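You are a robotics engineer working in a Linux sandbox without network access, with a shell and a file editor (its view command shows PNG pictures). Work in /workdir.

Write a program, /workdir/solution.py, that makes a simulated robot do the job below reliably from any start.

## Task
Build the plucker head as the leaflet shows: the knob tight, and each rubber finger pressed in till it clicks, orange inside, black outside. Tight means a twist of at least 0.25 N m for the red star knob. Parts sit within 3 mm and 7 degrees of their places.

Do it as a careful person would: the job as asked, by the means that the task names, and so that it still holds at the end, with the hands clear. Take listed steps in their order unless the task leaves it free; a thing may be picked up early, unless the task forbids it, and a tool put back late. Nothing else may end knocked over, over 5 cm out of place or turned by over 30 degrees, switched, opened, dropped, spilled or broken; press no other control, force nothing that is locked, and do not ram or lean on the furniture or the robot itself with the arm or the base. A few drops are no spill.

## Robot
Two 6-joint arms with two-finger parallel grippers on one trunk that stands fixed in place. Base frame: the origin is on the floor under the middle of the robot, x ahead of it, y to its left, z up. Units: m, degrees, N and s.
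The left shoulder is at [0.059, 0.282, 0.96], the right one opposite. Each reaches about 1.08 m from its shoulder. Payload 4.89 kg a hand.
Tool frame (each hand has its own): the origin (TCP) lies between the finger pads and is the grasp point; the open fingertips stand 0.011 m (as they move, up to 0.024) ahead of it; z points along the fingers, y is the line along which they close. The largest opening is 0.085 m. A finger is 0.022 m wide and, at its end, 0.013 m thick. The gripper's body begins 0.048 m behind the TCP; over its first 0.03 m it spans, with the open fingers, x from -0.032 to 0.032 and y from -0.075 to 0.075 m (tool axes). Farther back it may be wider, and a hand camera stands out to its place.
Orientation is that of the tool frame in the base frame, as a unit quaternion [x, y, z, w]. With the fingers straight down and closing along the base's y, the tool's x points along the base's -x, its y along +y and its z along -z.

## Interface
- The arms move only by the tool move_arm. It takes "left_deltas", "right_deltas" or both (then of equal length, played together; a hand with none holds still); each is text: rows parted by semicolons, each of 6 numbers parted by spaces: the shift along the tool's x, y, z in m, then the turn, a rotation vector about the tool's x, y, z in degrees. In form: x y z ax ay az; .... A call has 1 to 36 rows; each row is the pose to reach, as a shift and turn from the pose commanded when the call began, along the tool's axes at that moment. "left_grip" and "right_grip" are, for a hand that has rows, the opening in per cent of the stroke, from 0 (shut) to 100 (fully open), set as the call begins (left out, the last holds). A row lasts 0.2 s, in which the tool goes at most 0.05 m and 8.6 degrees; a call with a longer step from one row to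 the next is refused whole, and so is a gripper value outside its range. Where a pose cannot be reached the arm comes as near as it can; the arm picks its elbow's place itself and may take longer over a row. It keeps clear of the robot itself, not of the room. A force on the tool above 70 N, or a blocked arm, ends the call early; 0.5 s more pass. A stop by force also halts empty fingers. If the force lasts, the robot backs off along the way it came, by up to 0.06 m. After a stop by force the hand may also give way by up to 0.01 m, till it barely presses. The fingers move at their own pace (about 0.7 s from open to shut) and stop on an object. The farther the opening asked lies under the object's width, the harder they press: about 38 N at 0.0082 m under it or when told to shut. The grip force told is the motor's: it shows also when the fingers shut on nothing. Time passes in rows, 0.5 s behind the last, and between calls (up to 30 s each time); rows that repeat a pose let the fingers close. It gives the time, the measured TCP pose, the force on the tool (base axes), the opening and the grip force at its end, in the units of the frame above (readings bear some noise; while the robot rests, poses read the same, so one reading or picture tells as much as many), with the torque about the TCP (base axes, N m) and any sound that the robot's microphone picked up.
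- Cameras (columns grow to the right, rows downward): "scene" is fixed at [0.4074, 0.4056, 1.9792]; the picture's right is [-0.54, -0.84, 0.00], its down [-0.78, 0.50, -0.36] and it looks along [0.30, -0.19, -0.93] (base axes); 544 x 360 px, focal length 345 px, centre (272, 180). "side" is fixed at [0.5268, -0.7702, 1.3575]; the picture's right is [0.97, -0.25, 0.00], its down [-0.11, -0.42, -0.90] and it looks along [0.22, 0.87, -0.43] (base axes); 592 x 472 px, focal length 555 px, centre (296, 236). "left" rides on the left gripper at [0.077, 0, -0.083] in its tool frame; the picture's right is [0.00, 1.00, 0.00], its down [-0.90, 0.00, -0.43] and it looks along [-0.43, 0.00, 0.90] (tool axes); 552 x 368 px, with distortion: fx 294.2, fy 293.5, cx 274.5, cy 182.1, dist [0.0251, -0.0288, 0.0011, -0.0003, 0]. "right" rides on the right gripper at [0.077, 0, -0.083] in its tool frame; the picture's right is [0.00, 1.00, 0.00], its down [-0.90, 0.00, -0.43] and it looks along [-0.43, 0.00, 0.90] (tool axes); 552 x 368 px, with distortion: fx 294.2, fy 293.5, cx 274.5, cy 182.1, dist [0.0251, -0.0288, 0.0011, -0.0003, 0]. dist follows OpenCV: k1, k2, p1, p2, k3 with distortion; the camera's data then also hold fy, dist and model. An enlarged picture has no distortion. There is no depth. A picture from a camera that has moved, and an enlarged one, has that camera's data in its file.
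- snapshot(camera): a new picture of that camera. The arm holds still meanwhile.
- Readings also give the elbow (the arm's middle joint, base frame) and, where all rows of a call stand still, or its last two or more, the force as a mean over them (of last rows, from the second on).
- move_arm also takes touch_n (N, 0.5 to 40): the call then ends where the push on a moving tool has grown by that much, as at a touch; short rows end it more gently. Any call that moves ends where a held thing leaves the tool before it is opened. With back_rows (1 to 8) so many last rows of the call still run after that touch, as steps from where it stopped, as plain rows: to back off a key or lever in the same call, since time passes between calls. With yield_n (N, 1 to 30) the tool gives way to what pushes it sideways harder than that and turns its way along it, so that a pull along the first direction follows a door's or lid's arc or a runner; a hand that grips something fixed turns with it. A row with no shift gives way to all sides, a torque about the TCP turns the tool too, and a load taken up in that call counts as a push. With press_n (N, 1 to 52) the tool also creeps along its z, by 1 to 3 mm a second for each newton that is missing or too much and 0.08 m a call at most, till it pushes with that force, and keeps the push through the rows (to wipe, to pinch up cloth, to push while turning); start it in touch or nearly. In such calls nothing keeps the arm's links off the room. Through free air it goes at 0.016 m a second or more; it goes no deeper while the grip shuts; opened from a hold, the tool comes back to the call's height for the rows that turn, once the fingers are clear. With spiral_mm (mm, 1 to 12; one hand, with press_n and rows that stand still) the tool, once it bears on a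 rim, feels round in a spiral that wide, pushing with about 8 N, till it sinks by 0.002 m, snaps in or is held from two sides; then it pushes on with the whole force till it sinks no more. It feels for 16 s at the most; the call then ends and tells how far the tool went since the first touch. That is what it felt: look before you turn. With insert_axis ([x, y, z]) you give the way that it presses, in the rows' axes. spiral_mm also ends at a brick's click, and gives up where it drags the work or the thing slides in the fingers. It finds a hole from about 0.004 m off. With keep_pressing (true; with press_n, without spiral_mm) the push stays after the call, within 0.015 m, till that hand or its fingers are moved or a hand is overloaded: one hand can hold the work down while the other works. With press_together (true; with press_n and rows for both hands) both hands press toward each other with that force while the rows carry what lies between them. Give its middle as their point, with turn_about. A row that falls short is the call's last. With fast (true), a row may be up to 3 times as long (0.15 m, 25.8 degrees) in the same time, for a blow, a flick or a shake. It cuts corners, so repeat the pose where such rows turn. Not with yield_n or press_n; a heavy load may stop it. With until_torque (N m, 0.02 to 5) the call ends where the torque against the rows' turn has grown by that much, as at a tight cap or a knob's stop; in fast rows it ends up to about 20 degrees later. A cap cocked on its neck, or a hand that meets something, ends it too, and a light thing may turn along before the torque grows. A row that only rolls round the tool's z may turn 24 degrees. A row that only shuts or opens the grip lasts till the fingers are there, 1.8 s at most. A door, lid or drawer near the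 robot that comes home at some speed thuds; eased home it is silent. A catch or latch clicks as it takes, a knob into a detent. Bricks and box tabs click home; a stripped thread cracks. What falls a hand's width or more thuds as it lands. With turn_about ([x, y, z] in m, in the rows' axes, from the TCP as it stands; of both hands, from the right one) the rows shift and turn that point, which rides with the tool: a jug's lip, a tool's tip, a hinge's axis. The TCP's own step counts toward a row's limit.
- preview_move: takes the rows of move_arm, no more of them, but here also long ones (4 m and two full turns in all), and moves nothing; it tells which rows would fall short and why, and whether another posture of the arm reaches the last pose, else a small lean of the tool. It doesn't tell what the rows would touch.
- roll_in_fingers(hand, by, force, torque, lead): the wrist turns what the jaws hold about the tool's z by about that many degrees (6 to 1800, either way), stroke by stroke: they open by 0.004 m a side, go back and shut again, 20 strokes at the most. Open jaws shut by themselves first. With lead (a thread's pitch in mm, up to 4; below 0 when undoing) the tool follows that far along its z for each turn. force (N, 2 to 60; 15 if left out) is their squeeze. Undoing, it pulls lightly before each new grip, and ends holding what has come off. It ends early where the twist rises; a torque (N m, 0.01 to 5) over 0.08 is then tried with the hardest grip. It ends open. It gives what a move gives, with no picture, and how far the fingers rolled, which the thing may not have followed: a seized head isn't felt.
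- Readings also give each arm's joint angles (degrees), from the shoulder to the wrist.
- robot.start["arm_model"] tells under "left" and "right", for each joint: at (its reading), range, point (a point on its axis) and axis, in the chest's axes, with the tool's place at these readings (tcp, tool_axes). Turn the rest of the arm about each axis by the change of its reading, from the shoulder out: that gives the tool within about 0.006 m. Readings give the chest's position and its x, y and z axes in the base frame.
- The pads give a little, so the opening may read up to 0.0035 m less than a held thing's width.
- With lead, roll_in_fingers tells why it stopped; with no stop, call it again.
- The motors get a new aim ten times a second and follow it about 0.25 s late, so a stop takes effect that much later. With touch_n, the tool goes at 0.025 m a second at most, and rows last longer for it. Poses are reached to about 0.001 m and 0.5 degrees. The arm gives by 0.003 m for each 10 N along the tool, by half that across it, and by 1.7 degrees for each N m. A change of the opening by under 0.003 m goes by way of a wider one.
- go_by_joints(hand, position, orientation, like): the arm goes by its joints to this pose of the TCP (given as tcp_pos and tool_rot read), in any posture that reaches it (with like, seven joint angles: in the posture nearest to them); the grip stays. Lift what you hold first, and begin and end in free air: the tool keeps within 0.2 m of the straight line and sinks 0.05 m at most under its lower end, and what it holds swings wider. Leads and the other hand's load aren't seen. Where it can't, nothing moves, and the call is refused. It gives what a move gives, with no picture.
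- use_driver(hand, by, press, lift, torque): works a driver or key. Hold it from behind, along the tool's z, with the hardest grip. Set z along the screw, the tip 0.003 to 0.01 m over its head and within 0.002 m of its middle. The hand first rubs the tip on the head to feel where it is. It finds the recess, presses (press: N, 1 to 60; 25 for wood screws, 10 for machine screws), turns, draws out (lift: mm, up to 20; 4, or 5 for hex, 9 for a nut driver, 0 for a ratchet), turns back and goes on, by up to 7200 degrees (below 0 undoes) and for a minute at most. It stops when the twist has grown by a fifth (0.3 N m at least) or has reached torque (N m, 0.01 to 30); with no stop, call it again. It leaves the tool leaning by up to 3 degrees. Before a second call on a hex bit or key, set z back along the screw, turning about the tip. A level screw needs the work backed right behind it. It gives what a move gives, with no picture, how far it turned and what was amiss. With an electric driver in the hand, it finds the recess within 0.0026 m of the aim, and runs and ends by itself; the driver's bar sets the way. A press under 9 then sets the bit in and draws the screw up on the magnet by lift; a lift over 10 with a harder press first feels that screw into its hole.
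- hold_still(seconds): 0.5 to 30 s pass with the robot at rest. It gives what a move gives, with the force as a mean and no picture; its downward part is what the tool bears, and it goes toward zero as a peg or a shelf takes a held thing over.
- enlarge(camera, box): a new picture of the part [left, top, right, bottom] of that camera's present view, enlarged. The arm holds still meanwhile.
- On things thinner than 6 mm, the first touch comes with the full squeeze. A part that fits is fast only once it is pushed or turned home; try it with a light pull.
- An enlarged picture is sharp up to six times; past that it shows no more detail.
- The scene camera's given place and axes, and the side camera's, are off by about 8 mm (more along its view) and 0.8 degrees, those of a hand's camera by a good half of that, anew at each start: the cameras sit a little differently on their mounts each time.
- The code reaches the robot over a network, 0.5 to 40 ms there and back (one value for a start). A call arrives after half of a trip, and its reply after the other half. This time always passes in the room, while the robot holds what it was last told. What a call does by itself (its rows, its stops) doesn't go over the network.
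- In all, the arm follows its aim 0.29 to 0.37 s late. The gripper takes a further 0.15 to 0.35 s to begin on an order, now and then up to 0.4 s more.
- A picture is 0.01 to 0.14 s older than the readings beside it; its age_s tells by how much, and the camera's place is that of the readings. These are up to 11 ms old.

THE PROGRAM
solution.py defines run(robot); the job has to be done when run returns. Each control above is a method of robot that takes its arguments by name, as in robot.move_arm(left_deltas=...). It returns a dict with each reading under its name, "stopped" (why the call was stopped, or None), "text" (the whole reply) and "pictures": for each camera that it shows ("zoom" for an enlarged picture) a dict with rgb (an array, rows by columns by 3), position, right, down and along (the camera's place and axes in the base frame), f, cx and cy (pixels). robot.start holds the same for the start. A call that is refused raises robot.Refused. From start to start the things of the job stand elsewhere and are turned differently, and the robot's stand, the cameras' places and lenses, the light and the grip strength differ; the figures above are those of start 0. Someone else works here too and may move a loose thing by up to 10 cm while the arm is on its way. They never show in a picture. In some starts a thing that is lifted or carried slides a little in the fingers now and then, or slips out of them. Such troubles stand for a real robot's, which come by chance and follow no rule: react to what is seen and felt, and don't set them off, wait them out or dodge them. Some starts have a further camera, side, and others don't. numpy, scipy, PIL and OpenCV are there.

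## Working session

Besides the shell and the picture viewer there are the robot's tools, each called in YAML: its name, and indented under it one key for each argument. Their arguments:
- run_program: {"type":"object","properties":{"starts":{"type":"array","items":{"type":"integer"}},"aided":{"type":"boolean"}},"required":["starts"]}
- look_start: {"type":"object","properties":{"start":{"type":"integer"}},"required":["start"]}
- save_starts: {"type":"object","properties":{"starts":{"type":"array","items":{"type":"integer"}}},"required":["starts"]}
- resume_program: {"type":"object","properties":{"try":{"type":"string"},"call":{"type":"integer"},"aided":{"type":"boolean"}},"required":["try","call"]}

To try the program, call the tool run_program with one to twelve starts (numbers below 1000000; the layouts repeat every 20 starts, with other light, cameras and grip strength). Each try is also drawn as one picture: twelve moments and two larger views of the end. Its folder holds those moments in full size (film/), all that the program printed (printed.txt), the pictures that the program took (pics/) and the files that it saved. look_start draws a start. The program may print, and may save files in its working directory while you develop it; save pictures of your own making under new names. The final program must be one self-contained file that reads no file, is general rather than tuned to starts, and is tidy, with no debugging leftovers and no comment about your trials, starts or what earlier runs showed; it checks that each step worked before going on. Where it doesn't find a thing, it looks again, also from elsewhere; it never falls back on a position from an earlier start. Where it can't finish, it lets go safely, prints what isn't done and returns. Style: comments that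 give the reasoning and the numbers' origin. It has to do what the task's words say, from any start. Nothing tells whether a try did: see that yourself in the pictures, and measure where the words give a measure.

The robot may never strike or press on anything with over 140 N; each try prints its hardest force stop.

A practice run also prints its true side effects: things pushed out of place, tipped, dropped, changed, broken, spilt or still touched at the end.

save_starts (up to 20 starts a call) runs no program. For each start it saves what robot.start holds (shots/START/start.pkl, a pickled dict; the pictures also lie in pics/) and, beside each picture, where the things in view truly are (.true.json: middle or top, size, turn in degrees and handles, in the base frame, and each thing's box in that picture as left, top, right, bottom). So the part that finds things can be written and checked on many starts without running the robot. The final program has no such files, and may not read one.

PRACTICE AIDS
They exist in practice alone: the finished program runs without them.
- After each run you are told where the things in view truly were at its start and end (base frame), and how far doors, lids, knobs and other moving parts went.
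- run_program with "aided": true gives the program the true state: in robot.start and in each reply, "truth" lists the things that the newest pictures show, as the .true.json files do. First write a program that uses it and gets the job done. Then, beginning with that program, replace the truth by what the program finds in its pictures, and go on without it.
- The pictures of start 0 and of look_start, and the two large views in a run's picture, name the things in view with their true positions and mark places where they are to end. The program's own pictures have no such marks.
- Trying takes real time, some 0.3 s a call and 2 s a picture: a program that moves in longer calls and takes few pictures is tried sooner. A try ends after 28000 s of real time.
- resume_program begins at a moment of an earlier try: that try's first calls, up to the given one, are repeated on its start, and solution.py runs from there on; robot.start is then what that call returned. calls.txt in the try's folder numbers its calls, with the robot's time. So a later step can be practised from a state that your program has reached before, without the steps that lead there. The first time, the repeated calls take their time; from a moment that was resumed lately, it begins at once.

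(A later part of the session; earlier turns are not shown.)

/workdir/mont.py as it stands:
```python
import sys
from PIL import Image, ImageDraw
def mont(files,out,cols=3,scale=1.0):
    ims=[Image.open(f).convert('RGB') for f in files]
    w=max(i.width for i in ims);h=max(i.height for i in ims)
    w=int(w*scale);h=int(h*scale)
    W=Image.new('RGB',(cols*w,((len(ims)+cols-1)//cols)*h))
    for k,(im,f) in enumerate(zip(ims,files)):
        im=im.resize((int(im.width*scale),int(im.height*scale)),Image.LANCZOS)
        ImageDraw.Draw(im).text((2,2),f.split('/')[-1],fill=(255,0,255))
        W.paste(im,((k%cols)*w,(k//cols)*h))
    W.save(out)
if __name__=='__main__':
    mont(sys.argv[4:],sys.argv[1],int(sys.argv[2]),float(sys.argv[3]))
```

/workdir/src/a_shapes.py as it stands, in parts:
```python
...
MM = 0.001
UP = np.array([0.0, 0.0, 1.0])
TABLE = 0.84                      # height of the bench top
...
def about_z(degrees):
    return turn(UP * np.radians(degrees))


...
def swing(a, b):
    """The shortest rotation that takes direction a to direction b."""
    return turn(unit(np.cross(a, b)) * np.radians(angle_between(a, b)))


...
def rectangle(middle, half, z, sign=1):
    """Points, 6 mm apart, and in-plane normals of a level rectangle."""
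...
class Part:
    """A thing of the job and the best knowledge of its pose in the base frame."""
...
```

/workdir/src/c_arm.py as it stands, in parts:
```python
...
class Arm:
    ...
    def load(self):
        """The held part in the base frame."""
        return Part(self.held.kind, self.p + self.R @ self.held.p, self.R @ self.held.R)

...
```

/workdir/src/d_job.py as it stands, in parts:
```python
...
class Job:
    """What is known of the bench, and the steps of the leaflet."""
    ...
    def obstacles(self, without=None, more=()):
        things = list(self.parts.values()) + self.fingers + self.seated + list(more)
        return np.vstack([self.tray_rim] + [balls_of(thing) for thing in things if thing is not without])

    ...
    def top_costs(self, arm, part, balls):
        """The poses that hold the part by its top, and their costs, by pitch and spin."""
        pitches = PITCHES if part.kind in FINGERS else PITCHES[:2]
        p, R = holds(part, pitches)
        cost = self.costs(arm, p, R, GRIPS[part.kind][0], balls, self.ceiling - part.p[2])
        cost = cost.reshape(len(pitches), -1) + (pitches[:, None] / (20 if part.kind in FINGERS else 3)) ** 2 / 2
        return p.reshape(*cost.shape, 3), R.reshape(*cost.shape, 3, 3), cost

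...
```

```bash
cd /workdir && ls runs/014_start41 | head -80 && cut -c1-230 runs/014_start41/log.txt | grep -v "   \. " | head -120
```

```text
calls.txt
film
film.png
log.txt
pics
printed.txt
solution.py
v000_0033.jpg
v001_0033.jpg
v002_0033.jpg
v003_0033.jpg
v004_0033.jpg
v005_0033.jpg
v010_0033.jpg
v011_0033.jpg
v012_0033.jpg
v013_0046.jpg
v014_0046.jpg
v015_0049.jpg
v016_0061.jpg
v017_0090.jpg
v018_0090.jpg
v019_0094.jpg
v020_0105.jpg
v021_0123.jpg
v022_0123.jpg
v023_0128.jpg
v024_0128.jpg
v025_0133.jpg
v032_0167.jpg
v033_0167.jpg
v034_0172.jpg
v035_0172.jpg
v096_0326.jpg
v097_0326.jpg
v098_0332.jpg
v099_0332.jpg
v100_0336.jpg
views.pkl
  23.7 calibrate left 0.99 plate [831.9 374.6 843.7] tilt 0.0 yaw 20.2 [-3.34  0.23 -6.64] [0.25 0.22 0.38]
  23.7 rough hub [730.6  72.7 838. ] tilt 0.1 yaw -92.8 0.85
  33.6 inspect hub [729.7  72.8 839.9] tilt 0.0 yaw -92.8 0.81
  33.6 tray [792.5 375.    0. ] [270. 290.] 0.00
  33.6    guess orange [772.58 -75.14 887.65] 0 [0.91] 0.86
  33.6    guess orange [ 759.63 -236.27  891.74] 0 [0.29] 0.72
  33.6    guess orange [ 764.47 -241.39  869.54] 138 [0.38 0.31 0.38 0.42 0.31 0.28] 0.7
  33.6    guess orange [ 750.98 -237.89  889.01] 35 [0.36 0.38 0.55 0.39 0.37 0.42] 0.47
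  33.6    guess black [709.76 -76.37 887.15] 0 [0.94] 0.86
  33.6    guess black [632.65 -79.52 887.13] 1 [0.92] 0.85
  33.6    guess black [859.8  -17.21 886.19] 1 [0.96] 0.85
  33.6    guess black [ 825.32 -190.07  893.63] 1 [0.84] 0.84
  33.6    guess black [891.01 664.96 894.91] 0 [0.32] 0.59
  33.6    guess black [897.67 674.81 866.23] 37 [0.34 0.31 0.32 0.32 0.3  0.34] 0.8
  33.6    guess black [893.5  669.36 874.04] 145 [0.35 0.39 0.38 0.36 0.4  0.31] 0.8
  33.6    guess black [895.85 674.34 870.25] 38 [0.38 0.41 0.32 0.35 0.39 0.39] 0.8
  33.6    guess black [894.07 669.5  873.49] 146 [0.37 0.32 0.35 0.32 0.35 0.34] 0.8
  33.6    guess black [897.7  674.82 866.23] 37 [0.34 0.25 0.33 0.29 0.33 0.34] 0.8
  33.6    guess black [889.12 663.14 876.22] 145 [0.35 0.23 0.26 0.3  0.36 0.26] 0.8
  33.6    guess black [ 649.75 -253.82  839.84] 87 [0.41 0.29 0.45 0.4  0.41 0.3 ] 0.65
  33.6    guess black [620.32 432.54 857.03] 75 [0.39 0.28 0.39 0.34 0.4  0.28] 0.6
  33.6    guess black [621.57 302.17 853.69] 102 [0.45 0.34 0.39 0.34 0.44 0.34] 0.63
  33.6    guess black [610.7   38.55 888.4 ] 118 [0.3  0.37 0.24 0.33 0.29 0.33] 0.49
  33.6    guess black [945.19 125.6  900.12] 117 [0.19 0.35 0.34 0.37 0.26 0.43] 0.51
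  33.6    guess black [776.37 -94.65 852.93] 88 [0.31 0.31 0.32 0.28 0.39 0.27] 0.4
  33.6    guess black [611.97 251.77 880.88] 138 [0.33 0.34 0.34 0.34 0.33 0.32] 0.49
  33.6    guess black [ 644.39 -200.86  876.49] 34 [0.29 0.24] 0.7
  33.6    guess black [935.02 131.47 911.49] 57 [0.51 0.39 0.38 0.4  0.45 0.26] 0.62
  33.6 fingers 
      orange [772.7 -75.2 839.2] tilt 0.2 yaw -0.0 0.91 
      black [709.8 -76.2 838.7] tilt 0.2 yaw 0.0 0.94 
      black [633.  -79.  838.6] tilt 0.7 yaw -0.0 0.92 
      black [860.  -16.8 837.7] tilt 0.5 yaw -0.0 0.96 
      black [ 826.  -190.5  845.1] tilt 1.0 yaw 0.0 0.84 
      black [614.7 255.2 863.7] tilt 101.9 yaw 81.7 0.45 
      black [974.6 121.8 885.2] tilt 57.2 yaw 166.3 0.51
  33.6 rough ring [687.1 459.8 842.5] tilt 1.1 yaw 0.0 0.92
  46.2 inspect ring [686.7 459.5 844.1] tilt 0.1 yaw 0.0 0.97
  49.7 last look left ring [687.  459.1 844. ] tilt 0.4 yaw 0.0 0.94 [ 0.35 -0.45 -0.11] cost 7.60
  57.6 delivery left ring [729.7  72.8 875.4] tilt 0.0 yaw -92.8 cost 0.00 spin 11
  61.9 in hand ring [0.87] [ 0.05 -0.98  0.01] [-0.17  0.58  0.01]
  83.2 fed ring [728.1  72.2 875.9] tilt 0.4 yaw -46.9 [-1.6  -0.63  0.45]
  90.6 inspect ring [728.9  72.1 875.5] tilt 0.1 yaw -46.9 0.84
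  94.6 last look left plate [831.9 373.9 843.6] tilt 0.1 yaw 20.3 0.95 [-0.03 -0.7  -0.06] cost 0.00
 100.7 delivery left plate [729.7  72.8 888.4] tilt 0.0 yaw -92.8 cost 0.00 spin 1
 105.5 in hand plate [0.9] [-0.33 -0.95  0.43] [-0.05 -0.    0.31]
 117.0 fed plate [729.3  71.8 887.9] tilt 0.4 yaw -2.0 [-0.43 -1.04 -0.5 ]
 123.1 inspect plate [729.   72.2 888.1] tilt 0.1 yaw -2.3 0.98
 123.1 rough washer [629.2 367.6 838.5] tilt 4.4 yaw -0.0 0.94
 128.2 inspect washer [628.1 367.7 840.5] tilt 0.5 yaw 0.1 0.93
 133.3 last look left washer [628.3 367.9 839.6] tilt 0.5 yaw 0.1 0.92 [ 0.16  0.33 -0.87] cost 46.10
 143.9 delivery left washer [729.7  72.8 918.4] tilt 0.0 yaw -92.8 cost 0.00 spin 11
 148.9 MISHAP the washer part left the left hand
 162.2 rough washer [777.5 -73.  843.9] tilt 12.1 yaw -0.1 0.39
 162.2 rough washer [960.5 637.6 845.4] tilt 2.2 yaw 0.0 0.35
 162.2 rough washer [979.7 609.5 835.8] tilt 0.8 yaw 0.0 0.38
 162.2 rough washer [777.9 -72.6 846.7] tilt 11.7 yaw 0.3 0.35
 162.2 rough washer [ 769.3 -249.7  854.6] tilt 11.7 yaw 0.1 0.38
 162.2 rough washer [ 835.5 -371.6  856.8] tilt 3.0 yaw 0.0 0.40
 162.2 rough washer [917.8 630.6 876.7] tilt 4.7 yaw -0.0 0.40
 162.2 rough washer [ 815.  -353.4  877.2] tilt 3.4 yaw -0.1 0.37
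 162.2 rough washer [770.7 -66.5 871.1] tilt 5.3 yaw 0.9 0.20
 162.2 rough washer [882.6 624.8 902.6] tilt 7.1 yaw -0.1 0.42
 167.4 inspect washer [882.6 624.8 902.6] tilt 7.1 yaw -0.1 0.00
 167.4 rough washer [ 802.  -325.6  902.1] tilt 2.5 yaw -0.1 0.34
 167.4 rough washer [1016.5  114.5  897.9] tilt 9.7 yaw 0.2 0.44
 172.9 inspect washer [1020.7  116.3  894.6] tilt 13.1 yaw 0.2 0.34
 172.9 rough washer [856.9 620.5 921.6] tilt 8.7 yaw -0.2 0.34
 172.9 rough washer [757.8 -54.6 922.7] tilt 6.4 yaw 0.0 0.18
 172.9 rough washer [ 746.2 -206.7  918.2] tilt 2.9 yaw -0.1 0.21
 199.3 rough washer [ 723.5 -393.8  840.3] tilt 3.6 yaw 0.3 0.23
 199.3 rough washer [971.5 640.  838. ] tilt 4.9 yaw 0.0 0.38
 199.3 rough washer [779.  -80.1 841.3] tilt 11.2 yaw -0.4 0.21
 199.3 rough washer [ 725.4 -390.1  848.9] tilt 10.1 yaw -0.4 0.21
 199.3 rough washer [ 760.9 -260.3  849.6] tilt 7.1 yaw -0.2 0.26
 199.3 rough washer [767.1 -77.9 857.4] tilt 7.9 yaw 0.5 0.18
 199.3 rough washer [765.9 -75.  877. ] tilt 4.3 yaw 0.2 0.14
 199.3 rough washer [ 724.1 -385.8  878. ] tilt 3.6 yaw -0.1 0.13
 199.3 rough washer [ 822.9 -384.6  877. ] tilt 10.9 yaw -0.5 0.19
 199.3 rough washer [ 720.1 -382.3  907.9] tilt 4.1 yaw -0.0 0.15
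 199.3 rough washer [771.4 -88.9 899.4] tilt 5.3 yaw -0.1 0.15
 199.3 rough washer [ 829.6 -400.4  906.3] tilt 6.0 yaw 1.0 0.18
 199.3 rough washer [ 716.2 -380.3  921.3] tilt 5.9 yaw -1.2 0.19
 199.3 rough washer [ 817.7 -383.3  927.1] tilt 2.2 yaw 0.0 0.17
 199.3 rough washer [761.1 -72.8 923.1] tilt 4.1 yaw 0.0 0.18
 226.3 rough washer [ 723.1 -395.4  843.2] tilt 5.6 yaw -0.5 0.24
 226.3 rough washer [977.1 610.1 837.2] tilt 3.8 yaw 0.1 0.34
 226.3 rough washer [775.6 -81.1 841.9] tilt 4.5 yaw 0.0 0.21
 226.3 rough washer [ 760.5 -260.2  850.1] tilt 5.6 yaw 0.3 0.20
 226.3 rough washer [ 723.  -395.5  843.6] tilt 4.3 yaw 0.1 0.23
 226.3 rough washer [771.1 -80.1 853.9] tilt 8.1 yaw -0.1 0.18
 226.3 rough washer [765.2 -75.  879.5] tilt 2.6 yaw -0.0 0.15
 226.3 rough washer [ 721.8 -395.7  870.8] tilt 3.5 yaw 0.1 0.15
 226.3 rough washer [ 758.8 -263.2  877.8] tilt 1.9 yaw -0.0 0.16
 226.3 rough washer [ 755.2 -248.2  899.1] tilt 2.1 yaw -0.0 0.18
 226.3 rough washer [783.2 -76.6 902.3] tilt 0.3 yaw 0.0 0.14
 226.3 rough washer [ 815.9 -383.4  894.9] tilt 2.4 yaw 0.0 0.15
 226.3 rough washer [ 752.8 -244.8  919.7] tilt 10.3 yaw -0.1 0.18
 226.3 rough washer [ 709.8 -382.3  923. ] tilt 2.1 yaw -0.2 0.14
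 226.3 rough washer [ 819.7 -390.3  921. ] tilt 6.2 yaw -0.3 0.18
 226.3 MISHAP the washer is nowhere to be seen
 240.8 rough washer [777.  -74.2 845.7] tilt 2.0 yaw 0.0 0.22
 240.8 rough washer [ 722.2 -391.2  845.9] tilt 9.4 yaw 0.5 0.38
 240.8 rough washer [971.5 640.9 837.7] tilt 8.3 yaw 0.2 0.35
 240.8 rough washer [767.  -77.4 856.1] tilt 3.1 yaw -0.1 0.22
 240.8 rough washer [ 713.4 -375.9  857.7] tilt 9.5 yaw -0.3 0.38
 240.8 rough washer [949.8 604.3 856.2] tilt 3.9 yaw -0.0 0.27
 240.8 rough washer [ 699.8 -348.9  878.3] tilt 7.2 yaw -0.0 0.34
 240.8 rough washer [760.5 -63.2 876.7] tilt 7.5 yaw 0.7 0.19
 240.8 rough washer [ 752.4 -228.4  874.7] tilt 6.5 yaw -0.0 0.33
 240.8 rough washer [1015.8  117.4  897.2] tilt 9.4 yaw 0.2 0.38
 240.8 rough washer [ 684.6 -318.   901.5] tilt 3.6 yaw 0.1 0.31
 240.8 rough washer [786.8 -86.8 897.1] tilt 3.5 yaw -0.1 0.16
 240.8 rough washer [778.6 -67.6 918. ] tilt 3.6 yaw -0.0 0.18
 240.8 rough washer [ 743.5 -187.4  917.5] tilt 3.6 yaw -0.2 0.28
 240.8 rough washer [ 685.2 -286.4  919.7] tilt 9.3 yaw -0.1 0.40
 272.9 rough washer [ 723.8 -397.2  843. ] tilt 14.8 yaw -0.6 0.26
 272.9 rough washer [775.3 -79.1 840.4] tilt 6.5 yaw 0.0 0.22
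 272.9 rough washer [971.2 640.4 837.7] tilt 6.3 yaw 0.1 0.36
 272.9 rough washer [ 724.3 -394.1  845.2] tilt 8.5 yaw -0.6 0.24
```

```bash
cd /workdir && cat dev/h.py dev/ds.py && ls dev pics | head -80
```

```text
import sys;sys.path.insert(0,'/workdir/dev')
from ds import *
import glob
src=''.join(open(f).read() for f in sorted(glob.glob('/workdir/src/[a-z]_*.py')))
open('/tmp/all.py','w').write(src);exec(compile(src,'/tmp/all.py','exec'))
np.set_printoptions(precision=2,suppress=True,linewidth=200)
def undist(pic):
    if 'dist' not in pic: return pic
    K=np.array([[pic['f'],0,pic['cx']-.5],[0,pic['fy'],pic['cy']-.5],[0,0,1]]);K2=K.copy();K2[1,1]=pic['f']
    m1,m2=cv2.initUndistortRectifyMap(K,np.array(pic['dist'],float),None,K2,pic['rgb'].shape[1::-1],cv2.CV_32FC1)
    q=dict(pic);q['rgb']=cv2.remap(pic['rgb'],m1,m2,cv2.INTER_CUBIC,borderMode=cv2.BORDER_REPLICATE);return q
def views(n):
    o,T=dataset(n);err=dict(left=np.zeros(6),right=np.zeros(6));V={}
    for tag,side,pic,p,R in o:
        v=View(undist(pic),p,R,0.085,err[side]);v.side=side;V.setdefault(tag,[]).append(v)
    return V,T,err
NAME=dict(hub='hub',ring='ring',plate='plate',washer='washer',knob='knob',orange='orange',black='black')
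def tr(T,k): return [t for t in T if NAME[k] in t['name']]
def overlay(v,parts,span=None,scale=1):
    im=(255*(v.rgb/255)**0.75*(0.6+0.4*v.clear[...,None])).astype(np.uint8).copy()
    im=cv2.resize(im,None,fx=scale,fy=scale)
    for p in parts:
        P,N,d=v.edges(p,span or 0.0016)
        for u,x in zip(v.project(P),d):
            c=(0,255,0) if abs(x)<0.0008 else (255,0,255)
            cv2.circle(im,tuple(np.rint(((u+.5)*scale-.5)*16).astype(int)),16,c,-1,cv2.LINE_AA,4)
    return im
def yaw(p): return np.degrees(np.arctan2(p.R[1,0],p.R[0,0]))
NOTES=[]
def note(*a): NOTES.append(' '.join(str(x) for x in a))
import pickle,glob,numpy as np,sys
from PIL import Image,ImageDraw
def dataset(n):
    f=glob.glob(f'/workdir/runs/01[23]_start{n}/data.pkl')[0]
    return pickle.load(open(f,'rb'))
ALL=[22,24,25,27,29,30,31,33,35,37,38,39]
def sheet(ims,out,cols=3,scale=1.0,labels=None):
    w=int(max(i.shape[1] for i in ims)*scale);h=int(max(i.shape[0] for i in ims)*scale)
    W=Image.new('RGB',(cols*w,((len(ims)+cols-1)//cols)*h))
    for k,a in enumerate(ims):
        if a.dtype==bool:a=a*255
        im=Image.fromarray(np.clip(a,0,255).astype(np.uint8)).convert('RGB');im=im.resize((int(im.width*scale),int(im.height*scale)),Image.LANCZOS)
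        if labels: ImageDraw.Draw(im).text((2,2),str(labels[k]),fill=(255,0,255))
        W.paste(im,((k%cols)*w,(k//cols)*h))
    W.save('/workdir/pics/'+out)
dev:
base0.py
cal.pkl
cal1.npy
cal1.py
cal2.py
ds.py
ex1.py
ex2.py
ex3.py
ex4.py
ex5.py
ex6.py
ex7.py
ex8.py
ex9.py
h.py
hand.py
meas.py
showl.py
st1.py
t1.py
t2.py
t3.py
t4.py
t5.py
vis0.py

pics:
a.png
b.png
m.png
m2.png
scenes0.png
scenes1.png
```

```bash
cd /workdir && python3 mont.py pics/a.png 2 1.0 runs/014_start41/v023_0128.jpg runs/014_start41/v024_0128.jpg runs/014_start41/v025_0133.jpg runs/014_start41/v001_0033.jpg; grep -n "" runs/014_start41/log.txt | sed -n '95,150p' | cut -c1-260
```

```text
95: 118.2    . l n=1 {'left_grip': 63.17647058823529} p=[729.8  72.5 928.2] F=[-0.   0.2 -0.4] T=[0.01, -0.02, -0.01] o=54.2  
96: 119.4    . l n=3  p=[729.5  71.8 986.8] F=[-0.3  0.3 -0.1] T=[0.0, 0.01, -0.01] o=54.2  
97: 121.0    . l n=5 {'left_grip': 99.99999999999999} p=[ 660.8   76.3 1012.5] F=[-0.2  0.4 -0.5] T=[0.01, 0.01, 0.01] o=85.5  
98: 123.1    . l n=7 {'left_grip': 99.99999999999999} p=[ 720.5   80.2 1029.5] F=[-0.3  0.   0.2] T=[0.0, 0.0, -0.02] o=84.8  
99: 123.1 inspect plate [729.   72.2 888.1] tilt 0.1 yaw -2.3 0.98
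100: 123.1 rough washer [629.2 367.6 838.5] tilt 4.4 yaw -0.0 0.94
101: 126.1    . l n=10 {'left_grip': 99.99999999999999} p=[ 524.2  331.2 1005.1] F=[ 0.   1.1 -0.2] T=[0.01, 0.0, 0.0] o=85.3  
102: 128.2    . l n=7 {'left_grip': 99.99999999999999} p=[610.4 374.6 995.8] F=[-0.1  0.5 -1.1] T=[-0.02, -0.02, 0.01] o=84.6  
103: 128.2 inspect washer [628.1 367.7 840.5] tilt 0.5 yaw 0.1 0.93
104: 132.1    . l n=15 {'left_grip': 60.0} p=[627.9 367.6 986.3] F=[-1.  -0.7 -0.1] T=[-0.01, 0.01, 0.01] o=50.8  
105: 133.3    . l n=3  p=[629.2 366.5 906. ] F=[ 0.  -0.6  0.3] T=[0.02, 0.01, -0.02] o=50.8  
106: 133.3 last look left washer [628.3 367.9 839.6] tilt 0.5 yaw 0.1 0.92 [ 0.16  0.33 -0.87] cost 46.10
107: 134.4    . l n=2  p=[628.6 368.6 906.1] F=[-0.4 -0.3  0.3] T=[0.01, 0.02, -0.01] o=51.2  
108: 136.9    . l n=7 {'touch_n': 6} p=[627.9 367.9 867.1] F=[ 0.4 -0.3 -0.6] T=[0.03, -0.01, 0.0] o=50.6  
109: 142.5    . l n=1 {'left_grip': 0.0} p=[627.  367.7 867.5] F=[-0.2 -0.2  0. ] T=[0.07, 0.1, -0.06] o=38.0  
110: 143.9    . l n=4  p=[628.4 367.4 883.1] F=[-0.2 -0.2 -3.9] T=[0.0, 0.4, 0.03] o=38.5  
111: 143.9 delivery left washer [729.7  72.8 918.4] tilt 0.0 yaw -92.8 cost 0.00 spin 11
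112: 145.3    . l n=4  p=[628.1 365.5 989.7] F=[-0.8  0.2 -4.3] T=[0.05, 0.51, 0.0] o=41.5  
113: 148.9    . l n=15  p=[727.   74.1 995.3] F=[-0.7  0.9 -0.2] T=[0.01, 0.01, -0.02] o=0.1  
114: 148.9 MISHAP the washer part left the left hand
115: 150.2    . l n=1 {'left_grip': 11.88235294117647} p=[727.   74.2 995.4] F=[-0.3  0.2 -0.2] T=[-0.01, -0.02, 0.02] o=10.1  
116: 151.0    . r n=1 {'right_grip': 100.0} p=[ 449.5 -549.9 1149.5] F=[-0.1 -0.2  0.2] T=[-0.01, 0.02, 0.03] o=85.0  
117: 152.6    . l n=5 {'left_grip': 99.99999999999999} p=[ 738.4   -5.  1125. ] F=[ 0.  -0.2  0.2] T=[0.01, -0.02, -0.01] o=85.2  
118: 154.5    . l n=6 {'left_grip': 99.99999999999999} p=[ 607.3  127.3 1107.1] F=[-0.7 -0.2 -0.3] T=[0.0, -0.03, 0.02] o=85.2  
119: 156.4    . l n=6 {'left_grip': 99.99999999999999} p=[ 761.8  236.6 1136.9] F=[ 0.6  1.  -0.3] T=[-0.01, -0.01, 0.0] o=84.7  
120: 158.3    . l n=6 {'left_grip': 99.99999999999999} p=[ 603.7  365.9 1108.7] F=[-0.6 -0.1  0.5] T=[0.05, -0.02, 0.0] o=85.4  
121: 160.2    . l n=6 {'left_grip': 99.99999999999999} p=[ 761.6  480.5 1137.1] F=[-0.1 -0.3  0.3] T=[0.0, 0.04, 0.02] o=85.0  
122: 162.2    . l n=6 {'left_grip': 99.99999999999999} p=[ 606.4  598.9 1108.2] F=[ 0.5 -0.9 -0.1] T=[0.0, -0.01, -0.01] o=84.9  
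123: 162.2 rough washer [777.5 -73.  843.9] tilt 12.1 yaw -0.1 0.39
124: 162.2 rough washer [960.5 637.6 845.4] tilt 2.2 yaw 0.0 0.35
125: 162.2 rough washer [979.7 609.5 835.8] tilt 0.8 yaw 0.0 0.38
126: 162.2 rough washer [777.9 -72.6 846.7] tilt 11.7 yaw 0.3 0.35
127: 162.2 rough washer [ 769.3 -249.7  854.6] tilt 11.7 yaw 0.1 0.38
128: 162.2 rough washer [ 835.5 -371.6  856.8] tilt 3.0 yaw 0.0 0.40
129: 162.2 rough washer [917.8 630.6 876.7] tilt 4.7 yaw -0.0 0.40
130: 162.2 rough washer [ 815.  -353.4  877.2] tilt 3.4 yaw -0.1 0.37
131: 162.2 rough washer [770.7 -66.5 871.1] tilt 5.3 yaw 0.9 0.20
132: 162.2 rough washer [882.6 624.8 902.6] tilt 7.1 yaw -0.1 0.42
133: 165.3    . l n=7 {'left_grip': 99.99999999999999} p=[ 829.7  582.1 1024.9] F=[ 0.1  0.4 -0.2] T=[0.0, -0.01, 0.02] o=84.9  
134: 167.4    . l n=7 {'left_grip': 99.99999999999999} p=[ 858.5  626.7 1037.8] F=[-0.6  0.   0. ] T=[0.01, 0.01, -0.02] o=84.8  
135: 167.4 inspect washer [882.6 624.8 902.6] tilt 7.1 yaw -0.1 0.00
136: 167.4 rough washer [ 802.  -325.6  902.1] tilt 2.5 yaw -0.1 0.34
137: 167.4 rough washer [1016.5  114.5  897.9] tilt 9.7 yaw 0.2 0.44
138: 171.0    . l n=14 {'left_grip': 99.99999999999999} p=[ 940.5  102.7 1013.4] F=[ 0.1  0.6 -0.6] T=[-0.01, -0.04, 0.04] o=85.4  
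139: 172.9    . l n=6 {'left_grip': 99.99999999999999} p=[ 953.9  149.9 1023.1] F=[0.  0.1 0.5] T=[0.01, 0.01, -0.01] o=84.7  
140: 172.9 inspect washer [1020.7  116.3  894.6] tilt 13.1 yaw 0.2 0.34
141: 172.9 rough washer [856.9 620.5 921.6] tilt 8.7 yaw -0.2 0.34
142: 172.9 rough washer [757.8 -54.6 922.7] tilt 6.4 yaw 0.0 0.18
143: 172.9 rough washer [ 746.2 -206.7  918.2] tilt 2.9 yaw -0.1 0.21
144: 175.9    . l n=10 {'left_grip': 99.99999999999999} p=[ 610.8   35.7 1107.8] F=[0.5 0.5 1. ] T=[-0.01, 0.01, 0.02] o=85.2  
145: 177.8    . l n=6 {'left_grip': 99.99999999999999} p=[ 762.9  138.7 1134.9] F=[-1.  -0.4 -0.3] T=[-0.02, 0.02, -0.01] o=84.8  
146: 179.8    . l n=6 {'left_grip': 99.99999999999999} p=[ 605.3  271.4 1106. ] F=[ 0.1 -0.6  0.2] T=[0.01, 0.0, 0.01] o=85.1  
147: 181.7    . l n=6 {'left_grip': 99.99999999999999} p=[ 759.5  389.6 1135.3] F=[-0.2  0.6  0.2] T=[-0.03, -0.02, 0.0] o=84.7  
148: 183.6    . l n=6 {'left_grip': 99.99999999999999} p=[ 604.   506.3 1106.9] F=[-1.   0.3  0.1] T=[-0.03, 0.02, -0.02] o=85.3  
149: 185.6    . l n=6 {'left_grip': 99.99999999999999} p=[ 763.7  636.  1137.2] F=[ 0.1 -0.6  0.1] T=[0.0, 0.0, 0.01] o=85.3  
150: 188.0    . l n=9  p=[ 449.   550.5 1149.9] F=[ 1.1  0.1 -0.1] T=[-0.01, 0.02, -0.01] o=85.3  
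```

View /workdir/pics/a.png

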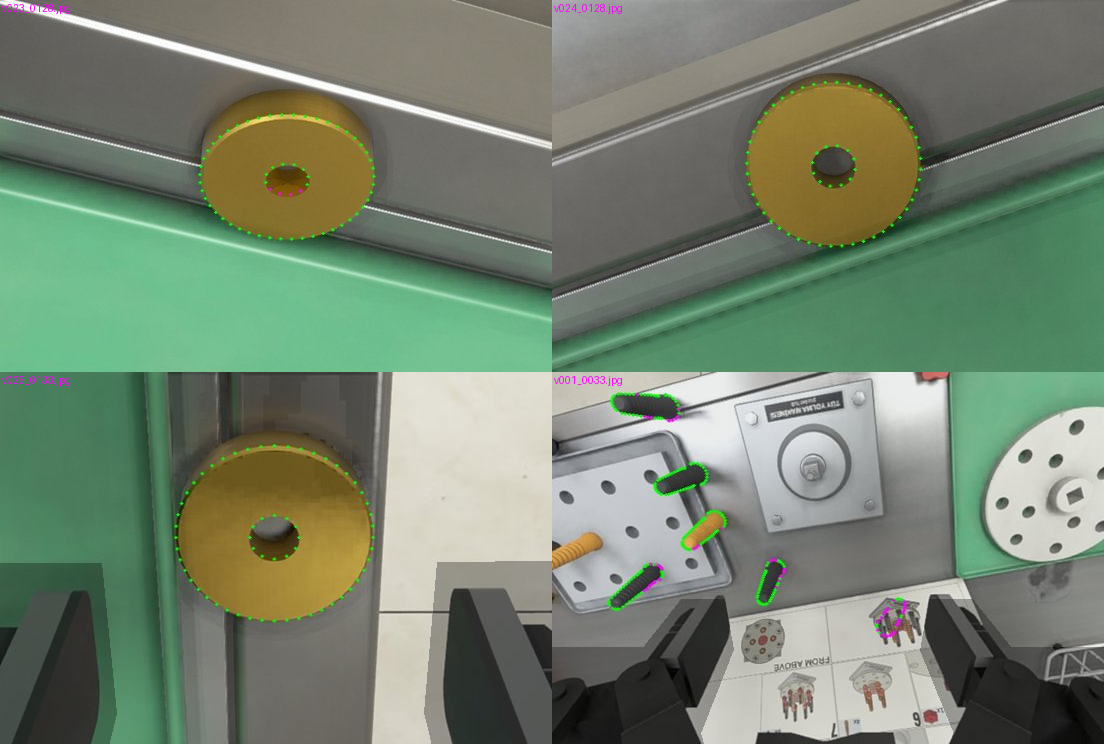

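```bash
cd /workdir && cat > dev/t6.py <<'EOF'
from h import *
import pickle
class Rb: pass
rb=Rb(); rb.start=pickle.load(open('/workdir/shots/1/start.pkl','rb'))
job=Job(rb)
rim = rectangle(0.0, np.array([270,290]) * MM / 2 - 3 * MM, 0)[:, :3] @ about_z(90).T
job.tray_rim=np.c_[np.array([.7925,.375,TABLE+4.5*MM])+rim,np.full(len(rim),4.5*MM)]
w=Part('washer',[.6281,.3677,.8405])
t=np.radians(101.9);a=np.radians(81.7)
ph=Part('black',[.6147,.2552,.8637],swing(UP,np.array([np.sin(t)*np.cos(a),np.sin(t)*np.sin(a),np.cos(t)])))
for f in ([],[ph]):
    job.fingers=f
    print(np.round(job.top_costs(job.left,w,job.obstacles())[2][0],0))
EOF
cd dev && python3 t6.py; cd ..; sed -n '50,94p' runs/014_start41/log.txt | cut -c1-250
```

```text
[ 1. 46. 51. 52. 52. 52. 46. 54. 55. 56. 57. inf inf inf inf 57. 56. 55. 47. 53. 53. 52. 52. 48.]
[70. 68. 52. 52. 52. 52. 46. 54. 55. 56. 62. inf inf inf inf 57. 56. 55. 47. 53. 53. 52. 57. 70.]
      black [974.6 121.8 885.2] tilt 57.2 yaw 166.3 0.51
  33.6 rough ring [687.1 459.8 842.5] tilt 1.1 yaw 0.0 0.92
  44.1    . l n=10 {'left_grip': 99.99999999999999} p=[599.  413.2 994.2] F=[ 0.   0.3 -0.6] T=[-0.01, 0.01, -0.05] o=85.0  
  46.2    . l n=7 {'left_grip': 99.99999999999999} p=[ 669.6  463.6 1002.2] F=[-0.1 -1.2  0.3] T=[0.0, -0.02, 0.03] o=85.0  
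  46.2 inspect ring [686.7 459.5 844.1] tilt 0.1 yaw 0.0 0.97
  48.5    . l n=7 {'left_grip': 81.17647058823529} p=[686.6 460.3 987.1] F=[ 0.5  0.2 -0.7] T=[-0.02, -0.02, 0.0] o=69.5  
  49.7    . l n=3  p=[688.6 460.9 909.7] F=[ 0.3 -0.1 -0.3] T=[0.01, 0.0, 0.05] o=69.5  
  49.7 last look left ring [687.  459.1 844. ] tilt 0.4 yaw 0.0 0.94 [ 0.35 -0.45 -0.11] cost 7.60
  50.8    . l n=2  p=[686.2 458.4 910. ] F=[ 0.9 -0.6 -0.4] T=[0.01, 0.0, -0.01] o=69.5  
  51.8    . l n=2  p=[686.8 459.5 909.9] F=[0.  0.1 0. ] T=[-0.02, 0.01, 0.01] o=69.5  
  54.4    . l n=7 {'touch_n': 6} p=[687.1 458.5 865.7] F=[ 0.4  0.1 -0.2] T=[-0.02, 0.0, 0.03] o=69.5  
  56.4    . l n=1 {'left_grip': 0.0} p=[687.1 458.5 865.8] F=[-0.2 -0.   2. ] T=[0.01, 0.04, 0.0] o=53.8  
  57.6    . l n=3  p=[686.8 458.5 883.9] F=[ 0.4 -1.4  0.4] T=[0.0, -0.01, 0.01] o=53.8  
  57.6 delivery left ring [729.7  72.8 875.4] tilt 0.0 yaw -92.8 cost 0.00 spin 11
  59.0    . l n=4  p=[686.8 457.8 986.3] F=[ 0.6 -0.8  0.3] T=[0.02, -0.02, -0.03] o=53.8  
  61.9    . l n=11  p=[732.   73.3 983.7] F=[-0.2 -0.6 -0.1] T=[0.02, 0.01, 0.01] o=53.8  
  61.9 in hand ring [0.87] [ 0.05 -0.98  0.01] [-0.17  0.58  0.01]
  63.0    . l n=2  p=[729.2  74.5 980.5] F=[-1.   0.1  0. ] T=[0.01, 0.02, 0.03] o=53.8  
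  64.0    . l n=2  p=[729.9  73.3 980.4] F=[-0.5 -0.3 -0.3] T=[0.01, 0.0, 0.0] o=53.8  
  65.2    . l n=3  p=[729.2  73.6 912.1] F=[ 0.5 -0.9  0. ] T=[0.0, -0.02, -0.02] o=53.8  
  83.2    . l n=3 {'press_n': 10, 'spiral_mm': 3, 'insert_axis': [np.float64(0.009912031966553143), np.float64(-0.0013302727059047105), np.float64(0.9999499897478983)]} p=[727.9  73.1 897.7] F=[-0.3 -0.6  6.6] T=[-0.04, 0.04, -0.01] o=53.8  ['the lef
  83.2 fed ring [728.1  72.2 875.9] tilt 0.4 yaw -46.9 [-1.6  -0.63  0.45]
  84.8    . l n=1 {'left_grip': 77.41176470588235} p=[728.   73.1 897.7] F=[ 0.2 -0.2  0.5] T=[0.0, 0.01, -0.03] o=66.0  
  86.0    . l n=3  p=[724.8  70.8 984.4] F=[-0.1 -0.8  0.7] T=[0.03, -0.01, 0.02] o=66.0  
  87.1    . l n=2  p=[725.6  70.5 987.2] F=[ 0.5  0.2 -0.5] T=[0.01, -0.01, 0.0] o=66.0  
  88.5    . l n=4 {'left_grip': 99.99999999999999} p=[658.8  76.8 997.8] F=[-0.4  0.5  0.2] T=[-0.02, 0.0, 0.05] o=85.0  
  90.6    . l n=7 {'left_grip': 99.99999999999999} p=[ 719.8   79.9 1016.3] F=[-0.5 -0.6  0.9] T=[0.0, 0.0, -0.04] o=85.0  
  90.6 inspect ring [728.9  72.1 875.5] tilt 0.1 yaw -46.9 0.84
  93.4    . l n=9 {'left_grip': 67.05882352941177} p=[831.8 375.1 988.4] F=[-0.1  0.4  0.2] T=[-0.01, -0.04, 0.04] o=56.6  
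  94.6    . l n=3  p=[831.7 374.8 910.8] F=[-0.1  0.  -0.2] T=[0.0, 0.01, -0.01] o=56.6  
  94.6 last look left plate [831.9 373.9 843.6] tilt 0.1 yaw 20.3 0.95 [-0.03 -0.7  -0.06] cost 0.00
  95.7    . l n=2  p=[832.3 373.6 910.9] F=[-0.2  0.5  0. ] T=[0.01, 0.0, 0.02] o=56.6  
  97.7    . l n=5 {'touch_n': 6} p=[832.6 374.3 883.5] F=[ 0.1  0.8 -0.9] T=[0.01, 0.0, 0.0] o=56.6  
  99.5    . l n=1 {'left_grip': 0.0} p=[832.5 375.1 883.4] F=[-0.2  0.1  0.3] T=[-0.02, 0.11, -0.06] o=41.7  
 100.7    . l n=3  p=[832.3 374.2 901.3] F=[ 0.4  0.3 -3.8] T=[0.04, 0.0, -0.05] o=41.7  
 100.7 delivery left plate [729.7  72.8 888.4] tilt 0.0 yaw -92.8 cost 0.00 spin 1
 102.1    . l n=4  p=[ 833.2  374.7 1011.8] F=[-0.4  0.4 -3. ] T=[-0.01, 0.02, -0.05] o=41.7  
 104.5    . l n=9  p=[ 730.7   71.6 1013.3] F=[-1.4 -1.  -3.9] T=[0.04, 0.02, 0.0] o=41.7  
 105.5    . l n=2  p=[ 730.3   72.4 1004.3] F=[-0.5 -0.7 -3.8] T=[-0.01, 0.01, 0.01] o=41.7  
 105.5 in hand plate [0.9] [-0.33 -0.95  0.43] [-0.05 -0.    0.31]
 106.7    . l n=2  p=[730.1  73.7 998.9] F=[ 0.   0.  -3.2] T=[-0.02, 0.02, 0.03] o=41.7  
 107.7    . l n=2  p=[729.2  74.7 958.7] F=[ 0.4  0.3 -4.4] T=[0.01, 0.01, 0.02] o=41.7  
 108.7    . l n=2  p=[731.1  73.1 959.5] F=[ 0.8 -0.5 -3. ] T=[0.03, -0.01, -0.01] o=41.7  
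 117.0    . l n=3 {'press_n': 10, 'spiral_mm': 3, 'insert_axis': [np.float64(-0.007904585498802122), np.float64(0.0012068679578555311), np.float64(0.999968029987871)]} p=[729.8  72.4 928.1] F=[-1.4 -0.5  2.2] T=[0.0, 0.01, -0.02] o=41.7 stopped in ro
 117.0 fed plate [729.3  71.8 887.9] tilt 0.4 yaw -2.0 [-0.43 -1.04 -0.5 ]
```

```bash
cd /workdir && ls shots/3 shots/3/pics && python3 -c "
import json
for t in json.load(open('/workdir/shots/3/pics/000_scene.true.json'))[:7] if isinstance(json.load(open('/workdir/shots/3/pics/000_scene.true.json')),list) else [json.load(open('/workdir/shots/3/pics/000_scene.true.json'))]: print(str(t)[:600])
"; cat runs/014_start41/printed.txt | tail -40 | cut -c1-260
```

```text
shots/3:
pics
start.pkl

shots/3/pics:
000_left.json
000_left.png
000_left.true.json
000_right.json
000_right.png
000_right.true.json
000_scene.json
000_scene.png
000_scene.true.json
000_side.json
000_side.png
000_side.true.json
{'time_s': 0.0, 'things': [{'name': 'plucker hub', 'centre': [0.74, -0.028, 0.891], 'size': [0.16, 0.16, 0.102], 'yaw': -89.0, 'tilt': 0, 'foot_top_z': [0.84, 0.941], 'box': [230, 145, 308, 221]}, {'name': 'blue seal ring', 'centre': [0.819, 0.473, 0.846], 'size': [0.054, 0.054, 0.012], 'yaw': -164.0, 'tilt': 0, 'foot_top_z': [0.84, 0.852], 'box': [56, 195, 79, 217]}, {'name': 'white finger plate', 'centre': [0.832, 0.275, 0.859], 'size': [0.194, 0.194, 0.03], 'yaw': -70.0, 'tilt': 0, 'foot_top_z': [0.844, 0.874], 'box': [104, 143, 182, 218]}, {'name': 'brass washer', 'centre': [0.688, 0.094, 
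the washer part left the left hand
the washer is nowhere to be seen
the washer is nowhere to be seen
the jaws met something beside the washer part
not done: gave up
```

```bash
cd /workdir && cat > dev/t7.py <<'EOF'
import json,glob,numpy as np
def layout(n):
    T={}
    for f in glob.glob(f'/workdir/shots/{n}/pics/*.true.json'):
        for t in json.load(open(f))['things']:
            T[(t['name'],tuple(t['centre']))]=t
    return list(T.values())
if __name__=='__main__':
  for n in range(20):
    L=layout(n);hub=[t for t in L if 'hub' in t['name']][0];h=np.array(hub['centre'])
    g=lambda k:[t for t in L if k in t['name']]
    F=g('black')+g('orange')
    s=f"{n:2d} hub {h[:2]} {hub['yaw']:.0f} "
    for k in ('ring','plate','washer','knob'):
        t=g(k)
        if t:
            c=np.array(t[0]['centre']);s+=f"{k[0]}({c[0]:.2f},{c[1]:.2f},z{t[0]['foot_top_z'][0]*1e3-840:.0f},t{t[0]['tilt']} dh{np.linalg.norm((c-h)[:2])*1e3:.0f} df{min(np.linalg.norm((c-f['centre'])[:2]) for f in F)*1e3:.0f}) "
    C=np.array([f['centre'] for f in F])
    print(s,len(F),'y',C[:,1].min(),C[:,1].max(),'x',C[:,0].min(),C[:,0].max(),set(t['name'] for t in L)-{'plucker hub','blue seal ring','white finger plate','brass washer'} if n==0 else '')
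EOF
python3 dev/t7.py
```

```text
 0 hub [0.814 0.19 ] 112 r(0.73,0.67,z0,t0 dh488 df621) p(0.88,0.47,z4,t0 dh293 df423) w(0.72,0.56,z4,t0 dh377 df507) k(0.74,0.39,z4,t0 dh217 df345)  11 y -0.345 0.052 x 0.675 0.876 {'black rubber finger', 'orange rubber finger', 'red star knob'}
 1 hub [0.73  0.073] -93 r(0.69,0.46,z4,t0 dh389 df507) p(0.83,0.38,z4,t0 dh319 df393) w(0.63,0.37,z0,t0 dh312 df447) k(0.65,0.23,z-4,t14 dh171 df306)  11 y -0.386 -0.017 x 0.632 0.858 
 2 hub [0.806 0.169] 86 r(0.74,0.59,z0,t0 dh430 df531) p(0.82,0.42,z4,t0 dh249 df368) w(0.67,0.42,z4,t0 dh287 df351) k(0.64,0.20,z0,t0 dh171 df126)  11 y -0.384 0.071 x 0.638 0.91 
 3 hub [ 0.74  -0.028] -89 r(0.82,0.47,z0,t0 dh507 df613) p(0.83,0.28,z4,t0 dh317 df415) w(0.69,0.09,z0,t0 dh133 df242) k(0.67,0.23,z4,t0 dh268 df377)  11 y -0.53 -0.139 x 0.623 0.859 
 4 hub [0.757 0.173] 97 r(0.69,0.56,z4,t0 dh393 df502) p(0.83,0.47,z4,t0 dh311 df424) w(0.63,0.40,z0,t0 dh260 df338) k(0.67,0.48,z3,t4 dh322 df422)  11 y -0.329 0.061 x 0.629 0.905 
 5 hub [0.779 0.113] -174 r(0.70,0.63,z0,t0 dh523 df402) p(0.88,0.42,z4,t0 dh329 df186) w(0.68,0.27,z0,t0 dh188 df147) k(0.91,0.22,z0,t0 dh166 df80)  11 y -0.382 0.248 x 0.674 0.96 
 6 hub [0.731 0.08 ] 91 r(0.69,0.41,z4,t0 dh333 df419) p(0.83,0.33,z4,t0 dh265 df302) w(0.67,0.51,z0,t0 dh434 df518) k(0.69,0.24,z4,t0 dh169 df273)  11 y -0.439 0.024 x 0.631 0.85 
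 7 hub [0.79 0.1 ] 166 r(0.69,0.46,z4,t0 dh374 df364) p(0.83,0.38,z4,t0 dh278 df342) w(0.64,0.53,z0,t0 dh453 df426) k(0.69,0.29,z4,t0 dh219 df201)  11 y -0.437 0.101 x 0.623 0.905 
 8 hub [0.795 0.002] 0 r(0.69,0.41,z4,t0 dh422 df386) p(0.83,0.33,z4,t0 dh325 df354) w(0.63,0.29,z0,t0 dh336 df265) k(0.66,0.13,z0,t0 dh185 df104)  11 y -0.478 0.027 x 0.639 0.856 
 9 hub [0.798 0.119] 10 r(0.69,0.46,z4,t0 dh359 df404) p(0.83,0.38,z4,t0 dh258 df359) w(0.63,0.41,z0,t0 dh339 df358) k(0.63,0.31,z-3,t14 dh252 df256)  11 y -0.439 0.056 x 0.628 0.824 
10 hub [ 0.704 -0.01 ] -78 r(0.78,0.46,z0,t0 dh479 df409) p(0.83,0.28,z4,t0 dh312 df215) w(0.62,0.21,z0,t0 dh236 df272) k(0.69,0.19,z4,t0 dh204 df207)  11 y -0.464 0.061 x 0.624 0.934 
11 hub [0.838 0.138] 82 r(0.74,0.51,z4,t0 dh385 df488) p(0.88,0.42,z4,t0 dh290 df422) w(0.90,0.62,z0,t0 dh488 df618) k(0.68,0.35,z-3,t14 dh264 df327)  11 y -0.395 0.024 x 0.678 0.96 
12 hub [0.758 0.092] -103 r(0.69,0.46,z4,t0 dh370 df396) p(0.83,0.37,z4,t0 dh289 df371) w(0.70,0.55,z0,t0 dh465 df493) k(0.67,0.31,z3,t4 dh235 df249)  11 y -0.448 0.065 x 0.621 0.91 
13 hub [0.819 0.093] 81 r(0.72,0.49,z4,t0 dh407 df402) p(0.87,0.40,z4,t0 dh310 df357) w(0.72,0.40,z4,t0 dh327 df316) k(0.68,0.20,z0,t0 dh178 df111)  11 y -0.389 0.089 x 0.672 0.945 
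14 hub [0.816 0.154] -77 r(0.66,0.24,z0,t0 dh182 df144) p(0.83,0.42,z4,t0 dh271 df363) w(0.68,0.42,z4,t0 dh301 df328) k(0.69,0.34,z4,t0 dh229 df246)  11 y -0.333 0.097 x 0.627 0.91 
15 hub [0.784 0.104] -118 r(0.74,0.46,z4,t0 dh359 df521) p(0.88,0.38,z4,t0 dh288 df424) w(0.68,0.39,z0,t0 dh301 df453) k(0.74,0.29,z4,t0 dh195 df355)  11 y -0.426 -0.049 x 0.674 0.897 
16 hub [0.84  0.114] -104 r(0.79,0.46,z4,t0 dh350 df495) p(0.93,0.38,z4,t0 dh277 df401) w(0.80,0.58,z0,t0 dh466 df612) k(0.73,0.28,z-4,t14 dh194 df309)  11 y -0.406 -0.026 x 0.725 0.944 
17 hub [0.905 0.212] 110 r(0.79,0.56,z4,t0 dh365 df515) p(0.93,0.47,z4,t0 dh260 df409) w(0.86,0.68,z0,t0 dh472 df624) k(0.77,0.41,z3,t4 dh242 df370)  11 y -0.294 0.061 x 0.725 0.922 
18 hub [0.747 0.07 ] -90 r(0.69,0.46,z4,t0 dh395 df340) p(0.83,0.38,z4,t0 dh317 df322) w(0.63,0.36,z0,t0 dh317 df238) k(0.73,0.20,z0,t0 dh129 df123)  11 y -0.398 0.125 x 0.629 0.873 
19 hub [0.747 0.02 ] -90 r(0.70,0.52,z0,t0 dh503 df531) p(0.83,0.33,z4,t0 dh317 df313) w(0.65,0.34,z5,t0 dh336 df376) k(0.63,0.19,z-3,t13 dh209 df228)  11 y -0.476 0.013 x 0.624 0.857 
```

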